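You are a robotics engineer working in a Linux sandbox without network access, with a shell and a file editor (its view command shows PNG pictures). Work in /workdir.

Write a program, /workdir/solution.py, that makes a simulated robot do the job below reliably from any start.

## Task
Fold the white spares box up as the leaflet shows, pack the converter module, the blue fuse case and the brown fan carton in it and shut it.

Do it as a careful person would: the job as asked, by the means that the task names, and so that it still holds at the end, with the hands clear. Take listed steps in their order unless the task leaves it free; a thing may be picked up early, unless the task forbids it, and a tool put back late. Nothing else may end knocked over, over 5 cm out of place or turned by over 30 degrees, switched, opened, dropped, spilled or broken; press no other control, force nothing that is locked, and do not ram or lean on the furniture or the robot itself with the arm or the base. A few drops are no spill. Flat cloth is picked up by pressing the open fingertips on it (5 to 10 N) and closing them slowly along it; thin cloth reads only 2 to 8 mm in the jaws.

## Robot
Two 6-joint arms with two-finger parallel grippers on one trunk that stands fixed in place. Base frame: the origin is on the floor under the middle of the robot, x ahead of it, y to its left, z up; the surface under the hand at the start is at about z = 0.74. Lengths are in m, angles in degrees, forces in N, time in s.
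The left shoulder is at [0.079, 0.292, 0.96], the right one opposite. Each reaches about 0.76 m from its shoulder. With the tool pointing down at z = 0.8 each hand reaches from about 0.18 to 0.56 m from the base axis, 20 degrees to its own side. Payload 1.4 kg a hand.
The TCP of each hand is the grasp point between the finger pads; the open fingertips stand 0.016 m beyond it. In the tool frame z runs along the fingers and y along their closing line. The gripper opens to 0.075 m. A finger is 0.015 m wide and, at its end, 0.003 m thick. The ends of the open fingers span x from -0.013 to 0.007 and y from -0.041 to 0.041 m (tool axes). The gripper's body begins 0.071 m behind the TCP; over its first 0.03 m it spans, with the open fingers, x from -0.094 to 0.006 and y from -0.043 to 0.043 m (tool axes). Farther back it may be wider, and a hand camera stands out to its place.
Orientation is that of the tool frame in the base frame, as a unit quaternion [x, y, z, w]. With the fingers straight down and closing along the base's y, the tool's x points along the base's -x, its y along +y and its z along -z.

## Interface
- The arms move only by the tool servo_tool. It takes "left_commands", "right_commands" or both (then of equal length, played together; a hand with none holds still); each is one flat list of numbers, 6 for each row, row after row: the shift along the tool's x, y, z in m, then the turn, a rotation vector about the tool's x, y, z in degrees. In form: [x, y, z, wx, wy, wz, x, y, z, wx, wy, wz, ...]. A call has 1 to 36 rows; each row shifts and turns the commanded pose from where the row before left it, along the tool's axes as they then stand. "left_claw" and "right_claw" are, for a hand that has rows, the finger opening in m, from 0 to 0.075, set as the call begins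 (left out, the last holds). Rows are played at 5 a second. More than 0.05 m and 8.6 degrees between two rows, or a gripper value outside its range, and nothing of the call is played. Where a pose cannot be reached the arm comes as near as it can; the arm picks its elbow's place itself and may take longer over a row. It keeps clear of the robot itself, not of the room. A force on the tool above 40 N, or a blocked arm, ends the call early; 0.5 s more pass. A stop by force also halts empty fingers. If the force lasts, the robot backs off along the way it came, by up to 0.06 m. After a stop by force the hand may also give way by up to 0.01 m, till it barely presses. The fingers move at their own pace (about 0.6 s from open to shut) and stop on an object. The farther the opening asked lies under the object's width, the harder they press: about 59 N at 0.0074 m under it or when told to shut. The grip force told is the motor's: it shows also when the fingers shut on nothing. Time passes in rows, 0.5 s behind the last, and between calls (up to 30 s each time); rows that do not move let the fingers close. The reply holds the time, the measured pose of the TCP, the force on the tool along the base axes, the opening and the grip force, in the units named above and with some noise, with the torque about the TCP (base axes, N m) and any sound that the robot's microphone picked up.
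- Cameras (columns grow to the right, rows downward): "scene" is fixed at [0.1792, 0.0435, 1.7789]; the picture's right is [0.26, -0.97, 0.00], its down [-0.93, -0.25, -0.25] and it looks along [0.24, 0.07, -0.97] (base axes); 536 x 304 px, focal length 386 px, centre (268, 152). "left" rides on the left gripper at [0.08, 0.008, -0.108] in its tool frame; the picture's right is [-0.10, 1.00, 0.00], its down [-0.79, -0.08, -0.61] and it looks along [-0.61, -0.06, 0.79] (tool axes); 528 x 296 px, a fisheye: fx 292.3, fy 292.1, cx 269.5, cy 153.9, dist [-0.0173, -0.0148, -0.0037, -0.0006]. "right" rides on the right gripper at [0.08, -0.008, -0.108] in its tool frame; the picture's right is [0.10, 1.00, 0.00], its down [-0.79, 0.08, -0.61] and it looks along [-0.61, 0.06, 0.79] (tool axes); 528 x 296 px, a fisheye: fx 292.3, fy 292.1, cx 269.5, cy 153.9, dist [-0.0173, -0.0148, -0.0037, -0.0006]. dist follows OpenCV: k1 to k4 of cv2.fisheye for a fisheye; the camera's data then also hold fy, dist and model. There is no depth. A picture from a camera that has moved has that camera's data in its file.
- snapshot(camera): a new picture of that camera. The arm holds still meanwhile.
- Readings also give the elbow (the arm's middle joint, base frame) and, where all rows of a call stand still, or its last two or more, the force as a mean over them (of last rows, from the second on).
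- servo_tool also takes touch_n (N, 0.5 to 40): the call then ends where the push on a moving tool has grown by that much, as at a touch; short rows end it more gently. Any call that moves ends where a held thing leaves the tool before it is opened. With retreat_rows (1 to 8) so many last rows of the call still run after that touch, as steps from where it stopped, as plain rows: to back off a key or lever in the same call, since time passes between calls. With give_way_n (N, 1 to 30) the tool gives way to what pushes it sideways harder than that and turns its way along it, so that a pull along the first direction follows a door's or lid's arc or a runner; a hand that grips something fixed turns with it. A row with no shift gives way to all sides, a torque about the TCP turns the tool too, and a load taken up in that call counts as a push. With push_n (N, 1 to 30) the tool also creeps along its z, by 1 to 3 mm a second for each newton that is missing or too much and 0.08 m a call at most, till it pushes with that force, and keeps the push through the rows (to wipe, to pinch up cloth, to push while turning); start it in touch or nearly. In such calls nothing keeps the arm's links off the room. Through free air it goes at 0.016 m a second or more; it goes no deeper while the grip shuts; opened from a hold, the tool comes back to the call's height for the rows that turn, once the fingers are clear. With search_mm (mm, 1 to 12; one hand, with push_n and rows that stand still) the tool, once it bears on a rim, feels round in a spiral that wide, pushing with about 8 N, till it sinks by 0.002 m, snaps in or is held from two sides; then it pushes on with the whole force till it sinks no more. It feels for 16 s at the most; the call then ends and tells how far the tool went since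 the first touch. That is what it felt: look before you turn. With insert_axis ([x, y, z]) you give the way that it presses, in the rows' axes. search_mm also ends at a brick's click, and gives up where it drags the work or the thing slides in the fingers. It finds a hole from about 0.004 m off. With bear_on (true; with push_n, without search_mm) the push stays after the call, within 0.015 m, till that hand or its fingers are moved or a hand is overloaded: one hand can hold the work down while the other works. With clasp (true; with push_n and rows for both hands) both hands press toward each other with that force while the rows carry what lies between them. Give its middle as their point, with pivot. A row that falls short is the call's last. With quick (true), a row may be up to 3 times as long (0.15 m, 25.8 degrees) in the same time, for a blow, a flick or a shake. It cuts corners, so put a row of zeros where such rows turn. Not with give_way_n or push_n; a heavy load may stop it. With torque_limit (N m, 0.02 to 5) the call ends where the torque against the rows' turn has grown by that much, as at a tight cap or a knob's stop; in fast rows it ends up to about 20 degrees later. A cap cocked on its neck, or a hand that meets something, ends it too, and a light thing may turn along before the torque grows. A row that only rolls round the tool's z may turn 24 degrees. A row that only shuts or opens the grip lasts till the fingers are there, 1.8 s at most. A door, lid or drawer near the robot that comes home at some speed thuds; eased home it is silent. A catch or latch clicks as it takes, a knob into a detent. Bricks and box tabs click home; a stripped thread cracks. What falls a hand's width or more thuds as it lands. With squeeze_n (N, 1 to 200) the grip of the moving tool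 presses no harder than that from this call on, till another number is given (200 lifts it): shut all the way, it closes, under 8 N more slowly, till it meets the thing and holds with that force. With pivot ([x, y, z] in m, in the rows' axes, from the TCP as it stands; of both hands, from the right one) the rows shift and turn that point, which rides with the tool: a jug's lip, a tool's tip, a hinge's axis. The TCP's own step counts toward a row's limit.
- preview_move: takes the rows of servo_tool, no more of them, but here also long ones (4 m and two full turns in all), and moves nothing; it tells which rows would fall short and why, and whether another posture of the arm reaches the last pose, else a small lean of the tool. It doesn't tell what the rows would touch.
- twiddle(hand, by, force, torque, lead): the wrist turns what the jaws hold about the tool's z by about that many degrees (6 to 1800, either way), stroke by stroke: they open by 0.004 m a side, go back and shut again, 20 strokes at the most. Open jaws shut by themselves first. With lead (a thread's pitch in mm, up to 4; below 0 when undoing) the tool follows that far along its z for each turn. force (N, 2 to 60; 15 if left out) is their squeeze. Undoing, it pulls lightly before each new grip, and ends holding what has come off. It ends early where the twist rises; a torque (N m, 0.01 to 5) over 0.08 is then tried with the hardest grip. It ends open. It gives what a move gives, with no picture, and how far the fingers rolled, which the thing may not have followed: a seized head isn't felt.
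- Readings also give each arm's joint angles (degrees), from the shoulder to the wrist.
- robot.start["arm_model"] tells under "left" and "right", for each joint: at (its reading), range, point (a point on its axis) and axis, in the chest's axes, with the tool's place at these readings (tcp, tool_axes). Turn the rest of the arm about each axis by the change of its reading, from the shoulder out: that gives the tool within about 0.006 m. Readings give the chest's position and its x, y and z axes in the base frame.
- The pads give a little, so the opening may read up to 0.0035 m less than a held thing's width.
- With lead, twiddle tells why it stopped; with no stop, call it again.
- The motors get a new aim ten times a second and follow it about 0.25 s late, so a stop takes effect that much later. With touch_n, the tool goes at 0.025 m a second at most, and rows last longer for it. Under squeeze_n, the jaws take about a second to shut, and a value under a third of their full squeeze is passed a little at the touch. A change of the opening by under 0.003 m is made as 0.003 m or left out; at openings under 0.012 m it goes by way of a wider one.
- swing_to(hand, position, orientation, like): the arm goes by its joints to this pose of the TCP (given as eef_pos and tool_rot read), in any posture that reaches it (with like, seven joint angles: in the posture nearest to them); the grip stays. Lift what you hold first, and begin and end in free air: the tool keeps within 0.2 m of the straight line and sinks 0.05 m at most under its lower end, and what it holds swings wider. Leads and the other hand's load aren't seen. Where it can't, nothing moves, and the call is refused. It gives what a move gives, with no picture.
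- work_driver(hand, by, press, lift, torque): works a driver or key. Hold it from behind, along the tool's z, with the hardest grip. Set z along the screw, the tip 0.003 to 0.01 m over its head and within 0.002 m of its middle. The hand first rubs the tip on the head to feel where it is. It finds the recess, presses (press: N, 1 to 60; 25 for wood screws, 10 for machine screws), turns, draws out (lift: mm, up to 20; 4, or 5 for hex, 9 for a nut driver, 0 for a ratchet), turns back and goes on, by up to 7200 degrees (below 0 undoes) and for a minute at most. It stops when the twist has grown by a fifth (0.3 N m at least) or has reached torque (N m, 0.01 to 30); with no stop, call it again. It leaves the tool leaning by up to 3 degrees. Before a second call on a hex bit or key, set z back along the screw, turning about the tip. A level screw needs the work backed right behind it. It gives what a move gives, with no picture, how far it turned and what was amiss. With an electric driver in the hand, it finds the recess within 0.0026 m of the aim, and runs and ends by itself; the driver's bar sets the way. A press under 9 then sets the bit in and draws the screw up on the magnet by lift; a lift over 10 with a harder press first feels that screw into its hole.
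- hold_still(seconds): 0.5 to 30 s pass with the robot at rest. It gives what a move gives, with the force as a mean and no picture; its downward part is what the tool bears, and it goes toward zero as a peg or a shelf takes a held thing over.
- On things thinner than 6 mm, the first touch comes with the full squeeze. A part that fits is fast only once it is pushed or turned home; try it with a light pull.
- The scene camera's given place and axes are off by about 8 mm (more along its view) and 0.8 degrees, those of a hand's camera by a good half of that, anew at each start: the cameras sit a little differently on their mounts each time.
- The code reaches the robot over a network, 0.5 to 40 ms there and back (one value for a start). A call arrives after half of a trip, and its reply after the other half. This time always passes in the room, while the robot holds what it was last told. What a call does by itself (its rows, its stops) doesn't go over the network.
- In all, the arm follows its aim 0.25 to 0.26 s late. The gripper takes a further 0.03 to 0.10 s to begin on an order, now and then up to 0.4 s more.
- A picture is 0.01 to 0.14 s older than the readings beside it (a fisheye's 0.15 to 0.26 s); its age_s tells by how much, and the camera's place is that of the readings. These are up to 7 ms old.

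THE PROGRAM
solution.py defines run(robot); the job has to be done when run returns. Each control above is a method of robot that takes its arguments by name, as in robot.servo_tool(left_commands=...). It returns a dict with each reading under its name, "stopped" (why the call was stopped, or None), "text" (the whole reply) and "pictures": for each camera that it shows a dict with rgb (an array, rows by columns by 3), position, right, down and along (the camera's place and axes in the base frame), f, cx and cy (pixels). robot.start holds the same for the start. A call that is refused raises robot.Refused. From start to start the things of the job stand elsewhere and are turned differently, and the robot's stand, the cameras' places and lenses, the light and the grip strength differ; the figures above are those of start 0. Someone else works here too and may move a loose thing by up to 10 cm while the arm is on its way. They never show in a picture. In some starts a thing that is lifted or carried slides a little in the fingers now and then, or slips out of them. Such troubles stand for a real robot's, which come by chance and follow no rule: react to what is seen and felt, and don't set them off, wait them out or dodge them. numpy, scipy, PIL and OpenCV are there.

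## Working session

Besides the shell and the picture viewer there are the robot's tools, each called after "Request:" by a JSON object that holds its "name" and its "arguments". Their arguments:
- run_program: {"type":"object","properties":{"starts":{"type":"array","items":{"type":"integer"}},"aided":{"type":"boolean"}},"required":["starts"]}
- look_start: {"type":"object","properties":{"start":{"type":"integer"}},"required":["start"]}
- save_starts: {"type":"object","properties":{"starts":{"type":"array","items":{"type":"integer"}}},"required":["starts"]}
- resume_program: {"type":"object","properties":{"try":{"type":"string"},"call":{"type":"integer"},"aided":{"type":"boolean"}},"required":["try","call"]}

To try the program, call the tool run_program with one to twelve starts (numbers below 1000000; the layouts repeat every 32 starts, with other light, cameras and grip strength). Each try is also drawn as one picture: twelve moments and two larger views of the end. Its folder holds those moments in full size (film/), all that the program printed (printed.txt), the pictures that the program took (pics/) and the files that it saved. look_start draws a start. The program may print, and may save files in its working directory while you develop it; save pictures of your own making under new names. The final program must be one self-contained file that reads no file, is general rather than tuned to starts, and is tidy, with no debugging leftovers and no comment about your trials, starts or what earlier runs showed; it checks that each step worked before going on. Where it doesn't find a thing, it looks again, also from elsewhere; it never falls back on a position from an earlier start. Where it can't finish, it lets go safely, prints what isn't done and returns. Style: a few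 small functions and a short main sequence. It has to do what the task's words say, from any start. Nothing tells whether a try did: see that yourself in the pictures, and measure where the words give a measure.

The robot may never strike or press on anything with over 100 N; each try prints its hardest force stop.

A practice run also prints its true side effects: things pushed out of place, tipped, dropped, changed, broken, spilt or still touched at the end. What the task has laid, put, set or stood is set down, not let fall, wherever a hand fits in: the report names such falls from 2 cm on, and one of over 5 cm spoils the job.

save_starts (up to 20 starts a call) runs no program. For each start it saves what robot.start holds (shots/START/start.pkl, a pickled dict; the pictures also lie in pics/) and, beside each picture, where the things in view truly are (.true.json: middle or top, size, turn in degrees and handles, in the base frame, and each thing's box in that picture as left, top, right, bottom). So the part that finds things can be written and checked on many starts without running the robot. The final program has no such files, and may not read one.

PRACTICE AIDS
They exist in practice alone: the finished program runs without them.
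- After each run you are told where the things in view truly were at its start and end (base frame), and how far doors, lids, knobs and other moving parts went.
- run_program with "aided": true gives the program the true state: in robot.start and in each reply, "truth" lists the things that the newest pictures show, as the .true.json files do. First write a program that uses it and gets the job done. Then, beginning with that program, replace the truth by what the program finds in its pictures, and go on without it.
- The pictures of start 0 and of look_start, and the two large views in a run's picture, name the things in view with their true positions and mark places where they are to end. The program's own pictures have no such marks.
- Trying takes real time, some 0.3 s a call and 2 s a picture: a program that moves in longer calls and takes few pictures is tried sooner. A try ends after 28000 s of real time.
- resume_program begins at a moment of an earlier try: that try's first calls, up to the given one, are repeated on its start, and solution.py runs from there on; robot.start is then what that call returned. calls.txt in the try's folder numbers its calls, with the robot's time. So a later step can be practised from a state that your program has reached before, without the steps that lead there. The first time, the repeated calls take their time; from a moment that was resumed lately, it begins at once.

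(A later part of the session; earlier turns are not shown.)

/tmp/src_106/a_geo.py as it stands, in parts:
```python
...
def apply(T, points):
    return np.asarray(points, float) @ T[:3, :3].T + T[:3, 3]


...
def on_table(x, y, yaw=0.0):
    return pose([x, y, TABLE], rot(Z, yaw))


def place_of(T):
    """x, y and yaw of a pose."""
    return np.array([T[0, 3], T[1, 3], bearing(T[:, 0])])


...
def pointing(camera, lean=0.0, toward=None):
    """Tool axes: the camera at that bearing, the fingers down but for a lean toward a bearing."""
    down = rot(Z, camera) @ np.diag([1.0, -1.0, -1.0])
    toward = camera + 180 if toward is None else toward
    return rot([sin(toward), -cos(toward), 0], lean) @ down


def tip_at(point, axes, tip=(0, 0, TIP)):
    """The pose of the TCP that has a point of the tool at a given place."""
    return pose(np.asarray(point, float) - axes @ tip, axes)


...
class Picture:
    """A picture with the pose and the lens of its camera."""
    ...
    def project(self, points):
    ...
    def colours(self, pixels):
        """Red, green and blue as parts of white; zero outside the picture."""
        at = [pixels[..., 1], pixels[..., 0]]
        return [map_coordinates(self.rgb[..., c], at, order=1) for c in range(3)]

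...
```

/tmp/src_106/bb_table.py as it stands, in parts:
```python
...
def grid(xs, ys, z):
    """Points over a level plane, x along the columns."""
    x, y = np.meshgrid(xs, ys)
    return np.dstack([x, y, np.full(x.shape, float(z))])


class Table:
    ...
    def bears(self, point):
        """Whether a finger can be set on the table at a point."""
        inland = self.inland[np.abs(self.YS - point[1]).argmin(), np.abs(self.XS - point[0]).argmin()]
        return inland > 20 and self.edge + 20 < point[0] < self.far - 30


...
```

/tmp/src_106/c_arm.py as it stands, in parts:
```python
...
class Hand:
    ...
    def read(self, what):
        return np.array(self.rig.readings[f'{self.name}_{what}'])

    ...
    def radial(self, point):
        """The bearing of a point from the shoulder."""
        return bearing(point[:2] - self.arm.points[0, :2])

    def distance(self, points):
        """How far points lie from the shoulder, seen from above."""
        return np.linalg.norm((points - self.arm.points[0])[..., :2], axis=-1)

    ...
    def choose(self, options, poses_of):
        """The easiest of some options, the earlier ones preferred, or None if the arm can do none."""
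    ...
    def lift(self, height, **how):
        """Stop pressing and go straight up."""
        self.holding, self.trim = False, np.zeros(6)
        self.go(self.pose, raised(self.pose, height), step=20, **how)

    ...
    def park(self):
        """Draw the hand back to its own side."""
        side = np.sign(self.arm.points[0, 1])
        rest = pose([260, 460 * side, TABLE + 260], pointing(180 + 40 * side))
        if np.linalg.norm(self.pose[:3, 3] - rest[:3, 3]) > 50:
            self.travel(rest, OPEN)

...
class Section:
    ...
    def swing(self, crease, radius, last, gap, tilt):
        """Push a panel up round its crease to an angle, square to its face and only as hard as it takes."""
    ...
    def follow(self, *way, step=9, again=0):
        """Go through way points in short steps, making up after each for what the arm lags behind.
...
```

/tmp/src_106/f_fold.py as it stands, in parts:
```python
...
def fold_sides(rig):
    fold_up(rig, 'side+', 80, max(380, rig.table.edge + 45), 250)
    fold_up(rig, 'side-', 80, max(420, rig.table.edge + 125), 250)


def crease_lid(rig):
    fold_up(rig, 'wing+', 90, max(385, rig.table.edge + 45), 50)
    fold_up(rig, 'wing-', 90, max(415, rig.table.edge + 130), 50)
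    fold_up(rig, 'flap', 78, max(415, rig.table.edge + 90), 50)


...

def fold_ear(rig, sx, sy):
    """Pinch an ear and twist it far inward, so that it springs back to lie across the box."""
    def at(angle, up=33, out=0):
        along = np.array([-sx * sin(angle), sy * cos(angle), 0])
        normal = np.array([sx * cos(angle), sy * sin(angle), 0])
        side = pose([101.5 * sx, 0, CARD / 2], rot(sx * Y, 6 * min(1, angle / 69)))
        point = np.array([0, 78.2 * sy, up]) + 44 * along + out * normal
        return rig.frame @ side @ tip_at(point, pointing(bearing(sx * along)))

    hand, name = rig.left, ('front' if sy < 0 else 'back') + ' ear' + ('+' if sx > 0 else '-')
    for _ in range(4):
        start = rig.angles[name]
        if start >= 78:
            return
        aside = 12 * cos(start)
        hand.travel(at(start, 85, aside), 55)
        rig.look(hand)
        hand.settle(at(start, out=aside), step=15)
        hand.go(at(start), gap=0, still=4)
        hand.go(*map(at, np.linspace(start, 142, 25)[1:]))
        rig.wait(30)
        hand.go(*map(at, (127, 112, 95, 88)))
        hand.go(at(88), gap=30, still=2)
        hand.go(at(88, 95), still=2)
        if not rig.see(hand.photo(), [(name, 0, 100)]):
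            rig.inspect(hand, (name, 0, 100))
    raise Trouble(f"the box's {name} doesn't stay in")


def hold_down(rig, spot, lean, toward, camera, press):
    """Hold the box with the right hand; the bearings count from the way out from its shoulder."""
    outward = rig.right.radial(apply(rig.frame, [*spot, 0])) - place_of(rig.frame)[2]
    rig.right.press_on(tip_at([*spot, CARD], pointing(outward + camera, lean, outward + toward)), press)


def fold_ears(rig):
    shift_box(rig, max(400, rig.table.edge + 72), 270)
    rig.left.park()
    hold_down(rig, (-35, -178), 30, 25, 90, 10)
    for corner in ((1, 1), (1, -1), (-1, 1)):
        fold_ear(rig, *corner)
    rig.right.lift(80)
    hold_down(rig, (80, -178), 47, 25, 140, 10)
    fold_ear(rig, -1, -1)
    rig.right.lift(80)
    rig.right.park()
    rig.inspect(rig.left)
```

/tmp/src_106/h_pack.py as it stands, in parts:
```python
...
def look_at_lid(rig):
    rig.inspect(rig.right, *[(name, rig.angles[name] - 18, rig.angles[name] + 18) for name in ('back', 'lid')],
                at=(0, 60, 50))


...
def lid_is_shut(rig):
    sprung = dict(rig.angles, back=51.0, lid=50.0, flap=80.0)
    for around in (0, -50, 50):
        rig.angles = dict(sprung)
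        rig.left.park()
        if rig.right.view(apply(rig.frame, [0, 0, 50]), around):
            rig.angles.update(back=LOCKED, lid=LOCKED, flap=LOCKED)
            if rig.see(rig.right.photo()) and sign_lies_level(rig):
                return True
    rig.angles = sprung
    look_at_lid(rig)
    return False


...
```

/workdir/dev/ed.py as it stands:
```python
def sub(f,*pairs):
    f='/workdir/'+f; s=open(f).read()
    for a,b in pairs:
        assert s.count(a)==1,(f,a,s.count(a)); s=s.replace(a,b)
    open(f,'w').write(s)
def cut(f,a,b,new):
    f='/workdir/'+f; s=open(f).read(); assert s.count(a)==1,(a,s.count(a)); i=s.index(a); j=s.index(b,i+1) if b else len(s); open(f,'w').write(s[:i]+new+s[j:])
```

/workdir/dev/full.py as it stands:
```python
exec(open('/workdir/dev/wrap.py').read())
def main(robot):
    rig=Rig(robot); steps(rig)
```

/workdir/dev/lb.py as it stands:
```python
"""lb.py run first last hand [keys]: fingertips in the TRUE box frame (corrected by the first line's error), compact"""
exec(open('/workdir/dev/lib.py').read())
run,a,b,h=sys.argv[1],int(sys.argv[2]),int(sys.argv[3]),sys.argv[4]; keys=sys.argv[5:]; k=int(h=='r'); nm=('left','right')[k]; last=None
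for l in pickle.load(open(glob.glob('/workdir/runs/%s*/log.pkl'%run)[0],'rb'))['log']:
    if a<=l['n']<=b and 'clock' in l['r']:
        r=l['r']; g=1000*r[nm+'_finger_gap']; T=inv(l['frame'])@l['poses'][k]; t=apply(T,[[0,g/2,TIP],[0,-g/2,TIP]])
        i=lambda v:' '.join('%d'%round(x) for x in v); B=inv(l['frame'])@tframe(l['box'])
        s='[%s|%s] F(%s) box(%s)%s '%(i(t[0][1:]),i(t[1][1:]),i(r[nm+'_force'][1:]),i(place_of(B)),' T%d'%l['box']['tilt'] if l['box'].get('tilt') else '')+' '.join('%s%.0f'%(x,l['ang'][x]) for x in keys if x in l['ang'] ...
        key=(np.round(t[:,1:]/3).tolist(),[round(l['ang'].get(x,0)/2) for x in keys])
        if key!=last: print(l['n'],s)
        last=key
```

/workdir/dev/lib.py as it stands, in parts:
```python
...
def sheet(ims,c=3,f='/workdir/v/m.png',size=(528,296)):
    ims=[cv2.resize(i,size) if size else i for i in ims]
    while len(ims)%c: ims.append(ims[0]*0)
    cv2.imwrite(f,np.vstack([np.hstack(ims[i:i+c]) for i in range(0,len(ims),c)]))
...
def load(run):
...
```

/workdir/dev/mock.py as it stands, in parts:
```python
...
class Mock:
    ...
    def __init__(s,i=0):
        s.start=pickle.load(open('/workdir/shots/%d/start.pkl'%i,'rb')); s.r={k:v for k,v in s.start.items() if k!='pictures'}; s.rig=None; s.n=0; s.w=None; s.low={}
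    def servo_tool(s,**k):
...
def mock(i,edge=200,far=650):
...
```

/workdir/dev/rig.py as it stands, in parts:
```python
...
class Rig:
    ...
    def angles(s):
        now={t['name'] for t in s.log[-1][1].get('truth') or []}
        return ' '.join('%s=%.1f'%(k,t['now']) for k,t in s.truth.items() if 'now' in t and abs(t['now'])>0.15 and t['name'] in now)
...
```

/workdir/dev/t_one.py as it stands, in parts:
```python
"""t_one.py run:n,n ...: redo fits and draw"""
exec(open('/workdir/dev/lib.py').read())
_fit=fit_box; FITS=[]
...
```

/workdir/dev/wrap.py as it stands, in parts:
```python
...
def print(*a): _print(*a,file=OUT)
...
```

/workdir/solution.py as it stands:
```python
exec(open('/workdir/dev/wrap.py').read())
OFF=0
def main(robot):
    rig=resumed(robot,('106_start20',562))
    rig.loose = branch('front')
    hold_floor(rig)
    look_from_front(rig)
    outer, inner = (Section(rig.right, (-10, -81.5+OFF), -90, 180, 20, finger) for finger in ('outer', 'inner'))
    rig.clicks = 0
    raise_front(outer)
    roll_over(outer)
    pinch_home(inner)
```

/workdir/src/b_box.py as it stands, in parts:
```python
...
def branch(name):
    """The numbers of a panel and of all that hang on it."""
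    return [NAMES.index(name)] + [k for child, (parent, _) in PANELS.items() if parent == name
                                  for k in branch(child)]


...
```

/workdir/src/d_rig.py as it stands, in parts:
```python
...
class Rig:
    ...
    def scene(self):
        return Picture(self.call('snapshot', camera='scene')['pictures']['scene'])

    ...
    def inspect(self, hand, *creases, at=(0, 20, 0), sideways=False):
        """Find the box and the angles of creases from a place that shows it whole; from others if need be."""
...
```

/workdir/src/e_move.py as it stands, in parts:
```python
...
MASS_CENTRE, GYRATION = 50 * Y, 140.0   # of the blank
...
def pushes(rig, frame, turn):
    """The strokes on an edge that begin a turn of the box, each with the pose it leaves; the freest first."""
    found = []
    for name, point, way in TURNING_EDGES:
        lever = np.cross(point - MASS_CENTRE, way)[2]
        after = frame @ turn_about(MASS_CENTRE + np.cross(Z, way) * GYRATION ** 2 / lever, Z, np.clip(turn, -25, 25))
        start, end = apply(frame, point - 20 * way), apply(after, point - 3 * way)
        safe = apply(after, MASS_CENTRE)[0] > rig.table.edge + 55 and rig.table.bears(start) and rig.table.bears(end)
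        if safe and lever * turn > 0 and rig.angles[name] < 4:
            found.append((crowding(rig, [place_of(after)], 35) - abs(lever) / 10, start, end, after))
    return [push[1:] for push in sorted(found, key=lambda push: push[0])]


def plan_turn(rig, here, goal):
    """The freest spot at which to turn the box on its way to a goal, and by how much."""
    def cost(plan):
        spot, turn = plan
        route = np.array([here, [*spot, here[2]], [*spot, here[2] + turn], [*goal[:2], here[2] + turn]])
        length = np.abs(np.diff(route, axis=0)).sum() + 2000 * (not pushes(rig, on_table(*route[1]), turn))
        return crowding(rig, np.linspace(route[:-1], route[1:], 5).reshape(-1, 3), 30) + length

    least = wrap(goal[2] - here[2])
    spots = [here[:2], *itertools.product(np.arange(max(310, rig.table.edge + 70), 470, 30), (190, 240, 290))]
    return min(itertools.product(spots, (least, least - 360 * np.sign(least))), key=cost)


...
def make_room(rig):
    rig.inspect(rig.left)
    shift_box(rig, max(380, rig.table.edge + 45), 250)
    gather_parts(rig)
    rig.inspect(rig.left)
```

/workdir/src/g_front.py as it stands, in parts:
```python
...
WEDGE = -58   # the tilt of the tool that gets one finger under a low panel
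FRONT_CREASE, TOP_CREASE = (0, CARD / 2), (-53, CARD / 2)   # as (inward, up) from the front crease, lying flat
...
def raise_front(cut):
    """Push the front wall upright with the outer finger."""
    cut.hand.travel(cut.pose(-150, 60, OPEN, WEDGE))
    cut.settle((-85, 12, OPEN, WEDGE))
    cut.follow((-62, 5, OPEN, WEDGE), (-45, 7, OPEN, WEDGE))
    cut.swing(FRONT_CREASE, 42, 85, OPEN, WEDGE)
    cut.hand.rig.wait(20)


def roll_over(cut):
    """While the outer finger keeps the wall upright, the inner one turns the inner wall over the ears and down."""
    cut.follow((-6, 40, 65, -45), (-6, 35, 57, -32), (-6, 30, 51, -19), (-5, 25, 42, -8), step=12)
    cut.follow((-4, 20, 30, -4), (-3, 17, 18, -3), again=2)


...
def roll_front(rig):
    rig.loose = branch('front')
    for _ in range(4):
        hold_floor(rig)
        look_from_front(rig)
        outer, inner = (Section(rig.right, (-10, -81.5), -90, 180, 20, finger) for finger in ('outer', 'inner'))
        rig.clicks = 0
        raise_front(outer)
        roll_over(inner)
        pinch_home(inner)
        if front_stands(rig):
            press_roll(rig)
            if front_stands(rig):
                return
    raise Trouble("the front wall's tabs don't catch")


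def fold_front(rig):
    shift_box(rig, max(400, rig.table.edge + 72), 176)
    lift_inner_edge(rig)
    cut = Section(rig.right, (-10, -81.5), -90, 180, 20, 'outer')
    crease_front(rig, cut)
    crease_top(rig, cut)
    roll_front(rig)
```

```bash
cd /workdir; cut -c1-160 runs/108*/out.txt; python dev/lb.py 108 605 660 r fw wt iw sL efL | cut -c1-150
```

```text
resumed 106_start20 562
## 603 raise_front t=1269 real 56 iw 8 efL 92 wt 58 fw 85 ebL 84 sL 80 ebR 83 sR 81 efR 92
## 617 roll_over t=1283 real 71 iw 90 efL 90 wt 78 fw 89 ebL 84 sL 90 ebR 83 sR 90 efR 90
622 HEARD click, click
## 625 pinch_home t=1303 real 95 iw 99 efL 90 wt 80 fw 90 ebL 84 sL 89 ebR 83 sR 89 efR 90
605 [-40 87|-85 41] F(-1 -2) box(-8 -3 0) fw83 wt58 iw10 sL81 efL89
606 [-38 82|-85 43] F(-1 -1) box(-8 -3 0) fw84 wt60 iw11 sL81 efL92
607 [-36 77|-84 46] F(-6 1) box(-8 -3 0) fw86 wt61 iw11 sL82 efL96
608 [-32 71|-80 47] F(0 3) box(-8 -3 0) fw91 wt63 iw12 sL83 efL103
609 [-34 64|-81 47] F(-6 6) box(-8 -3 0) fw92 wt62 iw21 sL84 efL103
610 [-35 59|-80 47] F(-6 9) box(-8 -3 0) fw91 wt61 iw29 sL84 efL103
611 [-39 54|-80 47] F(-6 12) box(-8 -3 0) fw91 wt54 iw46 sL85 efL101
612 [-54 5|-84 3] F(-1 6) box(-8 -3 0) fw89 wt97 iw62 sL90 efL90
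613 [-53 7|-84 5] F(0 1) box(-8 -3 0) fw89 wt97 iw61 sL90 efL90
614 [-54 7|-84 5] F(3 -1) box(-8 -3 0) fw89 wt97 iw61 sL90 efL90
615 [-65 8|-84 7] F(0 -1) box(-8 -3 -1) fw89 wt79 iw90 sL90 efL90
616 [-65 11|-84 10] F(3 -7) box(-8 -3 -1) T1 fw89 wt79 iw90 sL90 efL90
618 [-67 8|-83 8] F(0 2) box(-9 -4 -1) fw89 wt73 iw99 sL90 efL90
619 [-74 8|-82 8] F(1 3) box(-9 -4 -1) fw90 wt71 iw109 sL88 efL90
620 [-74 6|-83 6] F(-5 2) box(-9 -4 -1) fw90 wt75 iw106 sL88 efL90
621 [-75 4|-84 4] F(-2 7) box(-9 -4 -1) fw90 wt77 iw103 sL89 efL90
622 [-76 4|-85 4] F(4 17) box(-9 -4 -1) fw90 wt80 iw100 sL89 efL90
623 [-74 6|-83 6] F(2 -1) box(-9 -4 -1) fw90 wt80 iw100 sL89 efL90
624 [-63 7|-99 7] F(0 0) box(-9 -4 -1) fw90 wt80 iw99 sL89 efL90
625 [-65 92|-101 92] F(-4 -1) box(-9 -4 -1) fw90 wt80 iw99 sL89 efL90
```

```bash
cd /workdir && sed -i 's/^OFF=.*/OFF=5/' solution.py
```

```text
(no output)
```

Request:
{"name": "resume_program", "arguments": {"try": "106_start20", "call": 562, "aided": true}}

```text
start 20: the program ran to its end; ended at 1307 s after 67 calls; force stops 0; side effects: sp box is still touched; picture: runs/109_start20/film.png
truly, at the start (base frame, m): white spares box middle [0.401, 0.126, 0.741], turned 11.0 degrees; converter module middle [0.404, -0.147, 0.749], turned 41.0 degrees; white spares box inside top [0.401, 0.127, 0.743], turned 11.0 degrees; blue fuse case middle [0.27, -0.117, 0.749], turned -165.0 degrees; brown fan carton middle [0.331, -0.285, 0.749], turned 92.0 degrees; white spares box left side middle [0.275, 0.101, 0.741], turned to 0.0 degrees (shut 90.0, open 0.0); white spares box left front ear middle [0.296, -0.004, 0.741], turned to -0.0 degrees (shut 90.0, open 0.0); white spares box left back ear middle [0.255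, 0.207, 0.741], turned to 0.0 degrees (shut 90.0, open 0.0); white spares box front wall middle [0.422, 0.019, 0.741], turned to -0.0 degrees (shut 90.0, open 0.0); white spares box back wall middle [0.381, 0.232, 0.741], turned to -0.0 degrees (shut 90.0, open 0.0); white spares box wall top middle [0.427, -0.01, 0.741], turned to -0.0 degrees (shut 90.0, open 0.0); white spares box inner wall middle [0.433, -0.039, 0.741], turned to -0.0 degrees (shut 90.0, open 0.0); white spares box right side middle [0.527, 0.15, 0.741], turned to 0.0 degrees (shut 90.0, open 0.0); white spares box left lid wing middle [0.245, 0.314, 0.741], turned to 0.0 degrees (shut 90.0, open 0.0); white spares box lid middle [0.361, 0.333, 0.741], turned to 0.0 degrees (shut 90.0, open 0.0); white spares box right front ear middle [0.547, 0.044, 0.741], turned to -0.0 degrees (shut 90.0, open 0.0)
truly, at the end (base frame, m): white spares box middle [0.395, 0.179, 0.741], turned -1.0 degrees; converter module middle [0.404, -0.147, 0.749], turned 41.0 degrees; white spares box inside top [0.395, 0.181, 0.743], turned -1.0 degrees; blue fuse case middle [0.27, -0.117, 0.749], turned -165.0 degrees; brown fan carton middle [0.331, -0.285, 0.749], turned 92.0 degrees; white spares box wall top middle [0.394, 0.101, 0.795], turned to 79.8 degrees (shut 90.0, open 0.0); white spares box back wall middle [0.396, 0.288, 0.741], turned to 0.1 degrees (shut 90.0, open 0.0); white spares box left back ear middle [0.323, 0.262, 0.769], turned to 83.7 degrees (shut 90.0, open 0.0); white spares box inner wall middle [0.394, 0.105, 0.77], turned to 99.3 degrees (shut 90.0, open 0.0); white spares box front wall middle [0.394, 0.098, 0.768], turned to 89.6 degrees (shut 90.0, open 0.0); white spares box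 right back ear middle [0.469, 0.26, 0.769], turned to 83.4 degrees (shut 90.0, open 0.0); white spares box left front ear middle [0.321, 0.102, 0.769], turned to 89.6 degrees (shut 90.0, open 0.0); white spares box left side middle [0.293, 0.18, 0.768], turned to 88.8 degrees (shut 90.0, open 0.0); white spares box right side middle [0.497, 0.178, 0.768], turned to 88.8 degrees (shut 90.0, open 0.0); white spares box right front ear middle [0.467, 0.1, 0.769], turned to 89.6 degrees (shut 90.0, open 0.0); white spares box lid middle [0.397, 0.391, 0.742], turned to -0.1 degrees (shut 90.0, open 0.0)
truly, parts that move: white spares box left side turns from 90 (shut) to 0 (open) degrees: 0 at the start, 0 to 89.9 on the way, 88.8 at the end; white spares box left front ear turns from 90 (shut) to 0 (open) degrees: -0 at the start, -0 to 102.9 on the way, 89.6 at the end; white spares box left back ear turns from 90 (shut) to 0 (open) degrees: 0 at the start, 0 to 83.7 on the way, 83.7 at the end; white spares box front wall turns from 90 (shut) to 0 (open) degrees: -0 at the start, -0 to 92.1 on the way, 89.6 at the end; white spares box back wall turns from 90 (shut) to 0 (open) degrees: -0 at the start, -0.1 to 0.5 on the way, 0.1 at the end; white spares box wall top turns from 90 (shut) to 0 (open) degrees: -0 at the start, -0 to 96 on the way, 79.8 at the end; white spares box inner wall turns from 90 (shut) to 0 (open) degrees: -0 at the start, -0 to 109.5 on the way, 99.3 at the end; white spares box right side turns from 90 (shut) to 0 (open) degrees: 0 at the start, 0 to 89.9 on the way, 88.8 at the end
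```

```bash
cd /workdir && sed -i 's/^OFF=.*/OFF=-6/' solution.py
```

```text
(no output)
```

Request:
{"name": "resume_program", "arguments": {"try": "106_start20", "call": 562, "aided": true}}

```text
start 20: the program ran to its end; ended at 1315 s after 66 calls; force stops 0; side effects: sp box is still touched; picture: runs/110_start20/film.png
truly, at the start (base frame, m): white spares box middle [0.401, 0.126, 0.741], turned 11.0 degrees; converter module middle [0.404, -0.147, 0.749], turned 41.0 degrees; white spares box inside top [0.401, 0.127, 0.743], turned 11.0 degrees; blue fuse case middle [0.27, -0.117, 0.749], turned -165.0 degrees; brown fan carton middle [0.331, -0.285, 0.749], turned 92.0 degrees; white spares box left side middle [0.275, 0.101, 0.741], turned to 0.0 degrees (shut 90.0, open 0.0); white spares box left front ear middle [0.296, -0.004, 0.741], turned to -0.0 degrees (shut 90.0, open 0.0); white spares box left back ear middle [0.255, 0.207, 0.741], turned to 0.0 degrees (shut 90.0, open 0.0); white spares box front wall middle [0.422, 0.019, 0.741], turned to -0.0 degrees (shut 90.0, open 0.0); white spares box back wall middle [0.381, 0.232, 0.741], turned to -0.0 degrees (shut 90.0, open 0.0); white spares box wall top middle [0.427, -0.01, 0.741], turned to -0.0 degrees (shut 90.0, open 0.0); white spares box inner wall middle [0.433, -0.039, 0.741], turned to -0.0 degrees (shut 90.0, open 0.0); white spares box right side middle [0.527, 0.15, 0.741], turned to 0.0 degrees (shut 90.0, open 0.0); white spares box left lid wing middle [0.245, 0.314, 0.741], turned to 0.0 degrees (shut 90.0, open 0.0); white spares box lid middle [0.361, 0.333, 0.741], turned to 0.0 degrees (shut 90.0, open 0.0); white spares box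 right front ear middle [0.547, 0.044, 0.741], turned to -0.0 degrees (shut 90.0, open 0.0)
truly, at the end (base frame, m): white spares box middle [0.397, 0.181, 0.741], turned -1.0 degrees; converter module middle [0.404, -0.147, 0.749], turned 41.0 degrees; white spares box inside top [0.397, 0.183, 0.743], turned -1.0 degrees; blue fuse case middle [0.27, -0.117, 0.749], turned -165.0 degrees; brown fan carton middle [0.331, -0.285, 0.749], turned 92.0 degrees; white spares box inner wall middle [0.396, 0.092, 0.799], turned to 71.6 degrees (shut 90.0, open 0.0); white spares box wall top middle [0.395, 0.067, 0.787], turned to 36.0 degrees (shut 90.0, open 0.0); white spares box back wall middle [0.399, 0.29, 0.742], turned to 0.2 degrees (shut 90.0, open 0.0); white spares box left back ear middle [0.322, 0.264, 0.772], turned to 83.6 degrees (shut 90.0, open 0.0); white spares box front wall middle [0.395, 0.083, 0.763], turned to 52.0 degrees (shut 90.0, open 0.0); white spares box left front ear middle [0.319, 0.101, 0.772], turned to 83.5 degrees (shut 90.0, open 0.0); white spares box left side middle [0.292, 0.183, 0.768], turned to 82.2 degrees (shut 90.0, open 0.0); white spares box right back ear middle [0.474, 0.262, 0.772], turned to 83.4 degrees (shut 90.0, open 0.0); white spares box right front ear middle [0.472, 0.099, 0.772], turned to 84.7 degrees (shut 90.0, open 0.0); white spares box right side middle [0.502, 0.18, 0.768], turned to 81.9 degrees (shut 90.0, open 0.0); white spares box lid middle [0.4, 0.393, 0.742], turned to -0.2 degrees (shut 90.0, open 0.0)
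truly, parts that move: white spares box left side turns from 90 (shut) to 0 (open) degrees: 0 at the start, 0 to 91.2 on the way, 82.2 at the end; white spares box left front ear turns from 90 (shut) to 0 (open) degrees: -0 at the start, -0 to 111.1 on the way, 83.5 at the end; white spares box left back ear turns from 90 (shut) to 0 (open) degrees: 0 at the start, 0 to 83.7 on the way, 83.6 at the end; white spares box front wall turns from 90 (shut) to 0 (open) degrees: -0 at the start, -0 to 90.3 on the way, 52 at the end; white spares box back wall turns from 90 (shut) to 0 (open) degrees: -0 at the start, -0.7 to 0.3 on the way, 0.2 at the end; white spares box wall top turns from 90 (shut) to 0 (open) degrees: -0 at the start, -0 to 81.5 on the way, 36 at the end; white spares box inner wall turns from 90 (shut) to 0 (open) degrees: -0 at the start, -0 to 118.8 on the way, 71.6 at the end; white spares box right side turns from 90 (shut) to 0 (open) degrees: 0 at the start, 0 to 91.2 on the way, 81.9 at the end
```

```bash
cd /workdir; for r in 109 110; do cut -c1-130 runs/$r*/out.txt; n=$(grep raise_front runs/$r*/out.txt | cut -d' ' -f2); python dev/lb.py $r $((n+2)) $((n+16)) r fw wt iw sL efL | cut -c1-150; done
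```

```text
resumed 106_start20 562
## 607 raise_front t=1272 real 62 iw 8 efL 101 wt 56 fw 90 ebL 84 sL 81 ebR 83 sR 81 efR 100
## 621 roll_over t=1286 real 78 iw 92 efL 90 wt 77 fw 89 ebL 84 sL 90 ebR 83 sR 90 efR 90
626 HEARD click, click
## 629 pinch_home t=1306 real 102 iw 99 efL 90 wt 80 fw 90 ebL 84 sL 89 ebR 83 sR 89 efR 90
609 [-34 89|-80 43] F(-3 -2) box(-8 -3 0) fw91 wt55 iw8 sL81 efL101
610 [-33 83|-80 44] F(-2 0) box(-8 -3 0) fw90 wt55 iw9 sL81 efL99
611 [-32 76|-79 45] F(-3 3) box(-8 -3 0) fw92 wt56 iw13 sL82 efL102
612 [-31 70|-79 46] F(-7 3) box(-8 -3 0) fw92 wt57 iw20 sL82 efL102
613 [-32 64|-79 47] F(-9 5) box(-8 -3 0) fw92 wt57 iw27 sL83 efL102
614 [-34 59|-79 47] F(-8 11) box(-8 -3 0) fw92 wt55 iw37 sL84 efL102
615 [-37 53|-79 47] F(-9 14) box(-8 -3 0) fw91 wt46 iw55 sL84 efL100
616 [-49 5|-79 4] F(-5 7) box(-8 -2 0) fw89 wt96 iw60 sL90 efL90
618 [-49 7|-79 5] F(4 0) box(-8 -2 0) fw89 wt96 iw60 sL90 efL90
619 [-60 7|-79 6] F(4 -2) box(-8 -2 0) fw89 wt80 iw88 sL90 efL90
620 [-61 7|-80 6] F(-3 -6) box(-8 -2 -1) fw89 wt79 iw90 sL90 efL90
621 [-62 11|-80 10] F(-1 -5) box(-8 -3 -1) fw89 wt77 iw92 sL90 efL90
622 [-70 7|-86 7] F(-1 1) box(-8 -3 -1) fw90 wt70 iw109 sL89 efL90
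623 [-73 7|-81 7] F(0 2) box(-8 -3 -1) fw90 wt71 iw110 sL88 efL90
resumed 106_start20 562
## 602 raise_front t=1269 real 48 iw 8 efL 87 wt 58 fw 78 ebL 84 sL 80 ebR 83 sR 81 efR 87
605 STOP stopped in row 1 (right hand): the held thing left the tool ['follow:807', 'go:776', 'play:639']
## 617 roll_over t=1283 real 62 iw 108 efL 89 wt 12 fw 71 ebL 84 sL 90 ebR 83 sR 90 efR 89
622 STOP stopped in row 15 (right hand): the held thing left the tool ['pinch_home:1437', 'go:644', 'play:639']
## 628 pinch_home t=1315 real 100 iw 72 efL 84 wt 36 fw 52 ebL 84 sL 82 ebR 83 sR 82 efR 85
604 [-47 88|-93 42] F(-3 -1) box(-7 -3 0) fw73 wt59 iw8 sL80 efL86
605 [-53 75|-101 38] F(0 0) box(-7 -2 -1) fw61 wt79 iw12 sL80 efL84
607 [-50 69|-99 39] F(-6 1) box(-7 -2 -1) fw61 wt82 iw15 sL80 efL86
608 [-43 66|-95 41] F(-6 4) box(-7 -2 -1) fw66 wt80 iw17 sL81 efL94
609 [-39 61|-93 41] F(-6 5) box(-7 -2 -1) fw70 wt74 iw25 sL82 efL99
610 [-35 58|-91 42] F(-4 9) box(-7 -2 -1) fw74 wt74 iw26 sL83 efL106
611 [-32 54|-88 43] F(-2 8) box(-7 -2 -1) fw78 wt71 iw29 sL85 efL111
612 [-45 44|-97 40] F(-5 12) box(-7 -2 -1) fw70 wt34 iw86 sL90 efL89
613 [-46 43|-96 39] F(-8 19) box(-7 -2 0) fw71 wt13 iw107 sL90 efL89
614 [-48 43|-97 39] F(-3 21) box(-7 -2 0) fw71 wt13 iw107 sL90 efL89
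615 [-49 43|-98 39] F(-4 21) box(-6 -2 0) fw71 wt13 iw107 sL90 efL89
618 [-47 43|-97 40] F(-2 11) box(-6 -2 0) fw73 wt11 iw110 sL90 efL92
```

```bash
cd /workdir && cat > /tmp/t2.py <<'EOF'
exec(open('/workdir/dev/lib.py').read())
ims=[]
for i in (1,2,4,8,15,17,24,26,31,29):
    s=pickle.load(open('/workdir/shots/%d/start.pkl'%i,'rb')); pic=Picture(s['pictures']['scene'])
    cells=grid(np.arange(150,450,2),np.arange(-400,600,2.5),TABLE); im=np.clip(np.dstack(pic.colours(pic.project(cells)))[:,:,::-1]*220,0,255).astype(np.uint8).copy()
    for x in(300,350,400): im[::4,(x-150)//2]=(0,0,255)
    cv2.putText(im,str(i),(4,14),0,.5,(0,255,0),1); ims.append(im)
sheet(ims,10,size=None)
EOF
python /tmp/t2.py
```

```text
(no output)
```

View /workdir/v/m.png

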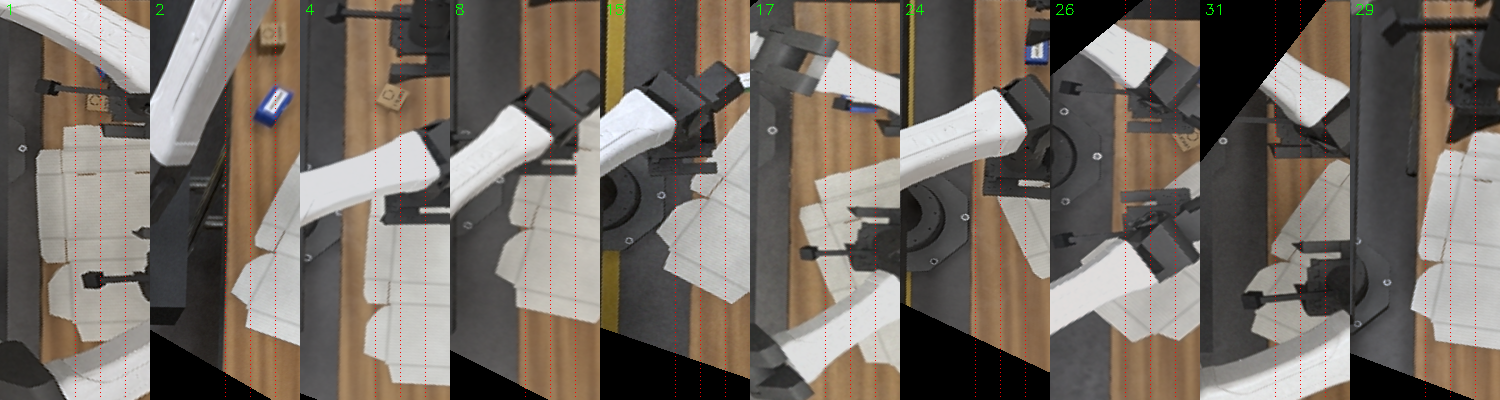

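```bash
cd /workdir && cat > /tmp/e1.py <<'EOF'
exec(open('/workdir/dev/ed.py').read())
sub('src/g_front.py',("""    cut.follow((-6, 40, 65, -45), (-6, 35, 57, -32), (-6, 30, 51, -19), (-5, 25, 42, -8), step=12)
    cut.follow((-4, 20, 30, -4), (-3, 17, 18, -3), again=2)
""","""    cut.follow((-4, 40, 65, -45), (-4, 35, 56, -32), (-4, 30, 50, -19), (-4, 25, 41, -8), step=12)
    cut.follow((-3, 20, 29, -4), (-3, 17, 18, -3), again=2)
"""),("cut.swing(FRONT_CREASE, 42, 85, OPEN, WEDGE)","cut.swing(FRONT_CREASE, 42, 86, OPEN, WEDGE)"),("roll_over(inner)","roll_over(outer)"))
sub('src/f_fold.py',('''def fold_ear(rig, sx, sy):
    """Pinch an ear and twist it far inward, so that it springs back to lie across the box."""
''','''def fold_ear(rig, sx, sy):
    """Pinch an ear and twist it far inward, so that it springs back to lie across the box.

    The front ears are left more spring: bearing against the wall, they don't get in the way of its roll.
    """
'''),("""    for _ in range(4):
        start = rig.angles[name]
        if start >= 78:
""","""    rest = 69 if sy < 0 else 84
    for _ in range(4):
        start = rig.angles[name]
        if start >= rest - 8:
"""),("np.linspace(start, 142, 25)","np.linspace(start, rest + 58, 25)"),
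("""        hand.go(*map(at, (127, 112, 95, 88)))
        hand.go(at(88), gap=30, still=2)
        hand.go(at(88, 95), still=2)
""","""        hand.go(*map(at, rest + np.array([43, 28, 11, 4])))
        hand.go(at(rest + 4), gap=30, still=2)
        hand.go(at(rest + 4, 95), still=2)
"""),("max(380, rig.table.edge + 45), 250","max(380, rig.table.edge + 55), 250"),("max(385, rig.table.edge + 45)","max(385, rig.table.edge + 55)"))
sub('src/e_move.py',("max(380, rig.table.edge + 45)","max(380, rig.table.edge + 55)"))
sub('src/h_pack.py',("""    rig.angles = sprung
    look_at_lid(rig)
    return False
""","""    rig.angles, rig.loose = sprung, rig.loose + branch('back')
    rig.inspect(rig.right, at=(0, -30, 20))
    return False
"""))
EOF
python /tmp/e1.py; cat dev/dry.py; python dev/dry.py '[(15,380,765),(6,175,555)]' | grep -v "^0 "
```

```text
exec(open('/workdir/dev/mock.py').read())
N=[0]; w=open('/workdir/dev/wrap.py').read(); exec(w[w.index('_slide=slide_box'):w.index('def hook')])
for i,e,f in eval(sys.argv[1]):
    t=time.time(); m,rig=mock(i,e,f); print('==',i)
    m.result=lambda n,a: 85 if 'ear' in n else a if n in('front','back','lid') else 8 if n=='inner' else 55 if a<50 else 95 if 'wing' in n else 83
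    try:
        for what,step in STEPS[1:]:
            step(rig); m.w=44 if step is raise_lid else None
    except Trouble as x: print('TROUBLE',x)
    print(m.n,m.r['clock'],time.time()-t)
    print(' '.join('%s.%s:J%d/d%d'%(*k,*v) for k,v in m.low.items() if v[0]<45 or v[1]<135))
== 15
TROUBLE the box doesn't slide to where it can be worked
170 390.2000000000003 5.238333702087402

== 6
503 1311.5000000000023 5.724078178405762
press_roll.l:J65/d6 carry_box.l:J67/d5 raise_lid.l:J74/d129
```

```bash
cd /workdir && python dev/dry.py '[(15,380,765)]' | tail -30 | cut -c1-150; cat dev/mock.py
```

```text
0 slide [519.  44.  32.] [519.  44.]
0 turn [519.  44.  32.] -32 False [519.  44.  32.]
0 slide [519.  44.  32.] [519.  44.]
0 turn [519.  44.  32.] -32 False [519.  44.  32.]
0 slide [519.  44.  32.] [519.  44.]
0 turn [519.  44.  32.] -32 False [519.  44.  32.]
0 slide [519.  44.  32.] [519.  44.]
0 turn [519.  44.  32.] -32 False [519.  44.  32.]
0 slide [519.  44.  32.] [519.  44.]
0 turn [519.  44.  32.] -32 False [519.  44.  32.]
0 slide [519.  44.  32.] [519.  44.]
0 turn [519.  44.  32.] -32 False [519.  44.  32.]
0 slide [519.  44.  32.] [519.  44.]
0 turn [519.  44.  32.] -32 False [519.  44.  32.]
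0 slide [519.  44.  32.] [519.  44.]
0 turn [519.  44.  32.] -32 False [519.  44.  32.]
0 slide [519.  44.  32.] [519.  44.]
0 turn [519.  44.  32.] -32 False [519.  44.  32.]
0 slide [519.  44.  32.] [519.  44.]
0 turn [519.  44.  32.] -32 False [519.  44.  32.]
0 slide [519.  44.  32.] [519.  44.]
0 turn [519.  44.  32.] -32 False [519.  44.  32.]
0 slide [519.  44.  32.] [519.  44.]
0 turn [519.  44.  32.] -32 False [519.  44.  32.]
0 slide [519.  44.  32.] [519.  44.]
0 turn [519.  44.  32.] -32 False [519.  44.  32.]
0 slide [519.  44.  32.] [519.  44.]
TROUBLE the box doesn't slide to where it can be worked
170 390.2000000000003 5.40067458152771

"""kinematic stand-in for the robot: catches errors and reach problems before a real try"""
exec(open('/workdir/dev/lib.py').read())
class Mock:
    class Refused(Exception): pass
    def __init__(s,i=0):
        s.start=pickle.load(open('/workdir/shots/%d/start.pkl'%i,'rb')); s.r={k:v for k,v in s.start.items() if k!='pictures'}; s.rig=None; s.n=0; s.w=None; s.low={}
    def servo_tool(s,**k):
        s.n+=1; r=dict(s.r); r['stopped']=None
        for h in s.rig.hands:
            rows=k.get(h.name+'_commands')
            if rows is None: continue
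            T=h.reading; q=h.joints-h.offsets; r['clock']+=len(rows)/30+.7
            for w in np.reshape(rows,(-1,6)):
                assert np.linalg.norm(w[:3])<.0501 and np.linalg.norm(w[3:])<8.6
                T=T@from_vector(w*[1e3,1e3,1e3,1,1,1]); q,miss=h.arm.inverse(T,q,np.zeros(6))
                if miss>4: print('  mock: out of reach',h.name,np.round(T[:3,3]),np.round(q),round(miss),[f.name for f in __import__('traceback').extract_stack()[-7:-3]]); break
            fn=[f.name for f in __import__('traceback').extract_stack() if f.filename=='ALL' and f.name not in('go','play','act','call','settle','follow','travel','swing','hover','view','inspect','look','found','press_on','lift','stroke')][-1]
            o=s.rig.other(h); sk=lambda hh,qq:(lambda T,P,A:np.vstack([np.linspace(P[i],P[i+1],6) for i in range(1,5)]+[np.linspace(P[5],T[:3,3],6)])[:-4])(*hh.arm.chain(qq))
            d=np.linalg.norm(sk(h,q)[:,None]-sk(o,o.joints)[None],axis=2).min(); k_=(fn,h.name[0]); s.low[k_]=np.minimum(s.low.get(k_,[999,999]),[q[2],d])
            a=np.array(r[h.name+'_joint angles'],float); a[JOINTS]=q; r[h.name+'_joint angles']=a
            r[h.name+'_eef_pos']=T[:3,3]/1000; r[h.name+'_tool_rot']=Rotation.from_matrix(T[:3,:3]).as_quat()
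            if h.name+'_claw' in k: r[h.name+'_finger_gap']=k[h.name+'_claw'] or (s.w or 0)/1000; r[h.name+'_grasp_force']=0 if k[h.name+'_claw'] else 20
        s.r=r; return r
    def hold_still(s,seconds): s.r['clock']+=seconds; s.r['stopped']=None; return s.r
    def snapshot(s,camera): return dict(pictures=s.start['pictures'])
def mock(i,edge=200,far=650):
    m=Mock(i); rig=m.rig=Rig(m); T=shot_truth(i); rig.frame=tframe(T['box'])
    for p in rig.parts: p.pose=tframe(T[p.name])
    rig.table=Table.__new__(Table); c=grid(Table.XS,Table.YS,0); rig.table.__dict__.update(edge=edge,far=far,inland=np.minimum(c[...,0]-edge,c[...,1]+270))
    def see(picture,creases=(),tilt=1):
        for n,a,b in creases: rig.angles[n]=m.result(n,rig.angles[n])
        return True
    m.result=lambda n,a: 85 if 'ear' in n else 55 if a<50 else 95 if 'wing' in n else 83
    globals()['sign_lies_level']=lambda rig: True
    globals()['front_stands']=lambda rig: not rig.angles.update({name: LOCKED for name in NAMES if name.startswith(('front', 'top', 'inner', 'side'))})
    rig.see=see; Part.find=lambda s,p,m,r: True if r!=110 else not setattr(s,'pose',pose(m))
    for h in rig.hands: h.park()
    return m,rig
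```

```bash
cd /workdir && cat > /tmp/t3.py <<'EOF'
exec(open('/workdir/dev/mock.py').read())
m,rig=mock(15,380,765); hand=rig.left
def can(start,end):
    outward=hand.radial((start+end)/2)
    return hand.choose(STANCES[:20],lambda s:[tip_at(p,pointing(outward+s[0],s[1],outward)) for p in np.linspace(start,end,4)])
for x,y in [(519,44),(450,190),(450,290),(480,190),(480,290),(510,190),(510,240),(540,240)]:
    f=on_table(x,y,32); print((x,y),[(np.round(s[:2]).tolist(),round(float(max(hand.distance(s),hand.distance(e)))),can(s,e),np.round(place_of(a)).tolist()) for s,e,a in pushes(rig,f,-32)])
for d in (120,150,180,210,520,550,580,610,640): print(d,can(np.array([79+d,292,740.]),np.array([79+d,280,740.])))
EOF
python /tmp/t3.py
```

```text
(519, 44) [([707.0, -36.0], 728, None, [462.0, 24.0, 7.0])]
(450, 190) []
(450, 290) []
(480, 190) []
(480, 290) []
(510, 190) [([698.0, 110.0], 665, (90, 35), [453.0, 170.0, 7.0])]
(510, 240) [([698.0, 160.0], 653, (90, 35), [453.0, 220.0, 7.0])]
(540, 240) [([728.0, 160.0], 682, (90, 35), [483.0, 220.0, 7.0])]
120 None
150 (-90, -20)
180 (90, -20)
210 (90, 0)
520 (180, 20)
550 (90, 20)
580 (90, 20)
610 (90, 35)
640 (90, 35)
```

```bash
cd /workdir && cat > /tmp/e1.py <<'EOF'
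exec(open('/workdir/dev/ed.py').read())
sub('src/e_move.py',("""        safe = apply(after, MASS_CENTRE)[0] > rig.table.edge + 55 and rig.table.bears(start) and rig.table.bears(end)
        if safe and lever""","""        within = all(rig.table.bears(p) and 160 < rig.left.distance(p) < 675 for p in (start, end))
        if within and apply(after, MASS_CENTRE)[0] > rig.table.edge + 55 and lever"""),
("""    spots = [here[:2], *itertools.product(np.arange(max(310, rig.table.edge + 70), 470, 30), (190, 240, 290))]
""","""    xs = np.arange(max(310, rig.table.edge + 70), max(470, rig.table.edge + 170), 30)
    spots = [here[:2], *itertools.product(xs, (190, 240, 290))]
"""))
EOF
python /tmp/e1.py; python dev/dry.py '[(15,380,765),(22,285,675),(26,325,745),(7,340,735)]' | cut -c1-150 | grep -v "^0 drag"
```

```text
== 15
0 slide [519.  44.  32.] [510 190]
0 turn [510. 190.  32.] -32 True [453. 170.   7.]
0 turn [453. 170.   7.] -7 True [436. 169.  -0.]
0 slide [436. 169.  -0.] [435 250]
0 slide [435. 250.  -0.] [505 250]
0 slide [505. 250.  -0.] [452 270]
0 slide [452. 270.  -0.] [452 176]
0 carry [452. 176.  -0.] [435  50   0]
0 carry [435.  50.   0.] [510  50   0]
TROUBLE the left hand does not reach the crease
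328 903.9999999999992 4.657328844070435
straddle.l:J37/d463 ratchet.l:J38/d463 fold_ear.l:J16/d175 roll_over.r:J42/d141 pinch_home.r:J14/d139 press_roll.l:J47/d6 carry_box.l:J59/d4
== 22
0 slide [ 504.  164. -172.] [385 240]
0 turn [ 385.  240. -172.] -188 True [373. 241. 163.]
0 turn [373. 241. 163.] -163 True [426. 211. 138.]
0 turn [426. 211. 138.] -138 True [462. 162. 113.]
0 slide [462. 162. 113.] [385 190]
0 turn [385. 190. 113.] -113 True [396. 130.  88.]
0 slide [396. 130.  88.] [415 190]
0 turn [415. 190.  88.] -88 True [400. 131.  63.]
0 slide [400. 131.  63.] [415 190]
0 turn [415. 190.  63.] -63 True [376. 143.  38.]
0 slide [376. 143.  38.] [415 190]
0 turn [415. 190.  38.] -38 True [360. 164.  13.]
0 slide [360. 164.  13.] [385 190]
0 turn [385. 190.  13.] -13 True [353. 186.  -0.]
0 slide [353. 186.  -0.] [380 250]
0 slide [380. 250.  -0.] [420 250]
0 slide [420. 250.  -0.] [400 270]
0 slide [400. 270.  -0.] [400 176]
0 carry [400. 176.  -0.] [385  50   0]
0 carry [385.  50.   0.] [415  50   0]
560 1443.0000000000014 7.569696664810181
turn_box.l:J41/d324 press_roll.l:J70/d6 carry_box.l:J67/d4 raise_lid.l:J74/d129 pick_up.r:J44/d595
== 26
0 slide [504. 171.  45.] [485 240]
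0 turn [485. 240.  45.] -45 True [430. 286.  20.]
0 turn [430. 286.  20.] -20 True [382. 277.  -0.]
0 slide [382. 277.  -0.] [380 250]
0 slide [380. 250.  -0.] [450 250]
0 slide [450. 250.  -0.] [400 270]
0 slide [400. 270.  -0.] [400 176]
0 carry [400. 176.  -0.] [385  50   0]
0 carry [385.  50.   0.] [455  50   0]
0 carry [455.  50.   0.] [415  50   0]
505 1316.9000000000021 6.142881393432617
press_roll.l:J69/d6 carry_box.l:J51/d4 raise_lid.l:J74/d129
== 7
0 slide [515. 206.  31.] [500 240]
0 turn [500. 240.  31.] -31 True [442. 221.   6.]
0 slide [442. 221.   6.] [410 240]
0 turn [410. 240.   6.] -6 True [395. 239.  -0.]
0 slide [395. 239.  -0.] [465 250]
0 slide [465. 250.  -0.] [412 270]
0 slide [412. 270.  -0.] [412 176]
0 carry [412. 176.  -0.] [395  50   0]
0 carry [395.  50.   0.] [470  50   0]
0 carry [470.  50.   0.] [430  50   0]
513 1338.5000000000023 6.945674180984497
fold_ear.l:J43/d176 press_roll.l:J65/d6 carry_box.l:J73/d3
```

```bash
cd /workdir && cat > /tmp/e1.py <<'EOF'
exec(open('/workdir/dev/ed.py').read())
sub('src/f_fold.py',("max(420, rig.table.edge + 125)","np.clip(rig.table.edge + 125, 420, 490)"),("max(415, rig.table.edge + 130)","np.clip(rig.table.edge + 125, 415, 488)"),("rig.table.edge + 90","rig.table.edge + 70"),
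("rig.table.edge + 72","rig.table.edge + 55"),
("""    hold_down(rig, (-35, -178), 30, 25, 90, 10)
    for corner in ((1, 1), (1, -1), (-1, 1)):
        fold_ear(rig, *corner)
    rig.right.lift(80)
    hold_down(rig, (80, -178), 47, 25, 140, 10)
    fold_ear(rig, -1, -1)
    rig.right.lift(80)
""","""    for sx, spot, lean, camera in ((1, (-35, -178), 30, 90), (-1, (80, -178), 47, 140)):
        hold_down(rig, spot, lean, 25, camera, 10)
        fold_ear(rig, sx, 1)
        fold_ear(rig, sx, -1)
        rig.right.lift(80)
        rig.left.park()
"""))
sub('src/g_front.py',("rig.table.edge + 72","rig.table.edge + 55"))
EOF
python /tmp/e1.py; python dev/dry.py '[(15,378,765),(7,340,735),(6,175,555)]' | cut -c1-250 | grep -v "^0 "
```

```text
== 15
501 1326.5000000000014 6.747843980789185
straddle.l:J39/d453 ratchet.l:J40/d453 fold_ear.l:J28/d175 pinch_home.r:J35/d139 press_roll.l:J57/d6 carry_box.l:J60/d3
== 7
515 1347.7000000000016 6.936444282531738
press_roll.l:J69/d6 carry_box.l:J73/d4 raise_lid.l:J74/d129
== 6
505 1319.3000000000022 6.652955770492554
press_roll.l:J65/d6 carry_box.l:J67/d5 raise_lid.l:J74/d129
```

```bash
cd /workdir && cp solution.py dev/roll_test.py; cp dev/full.py solution.py
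```

```text
(no output)
```

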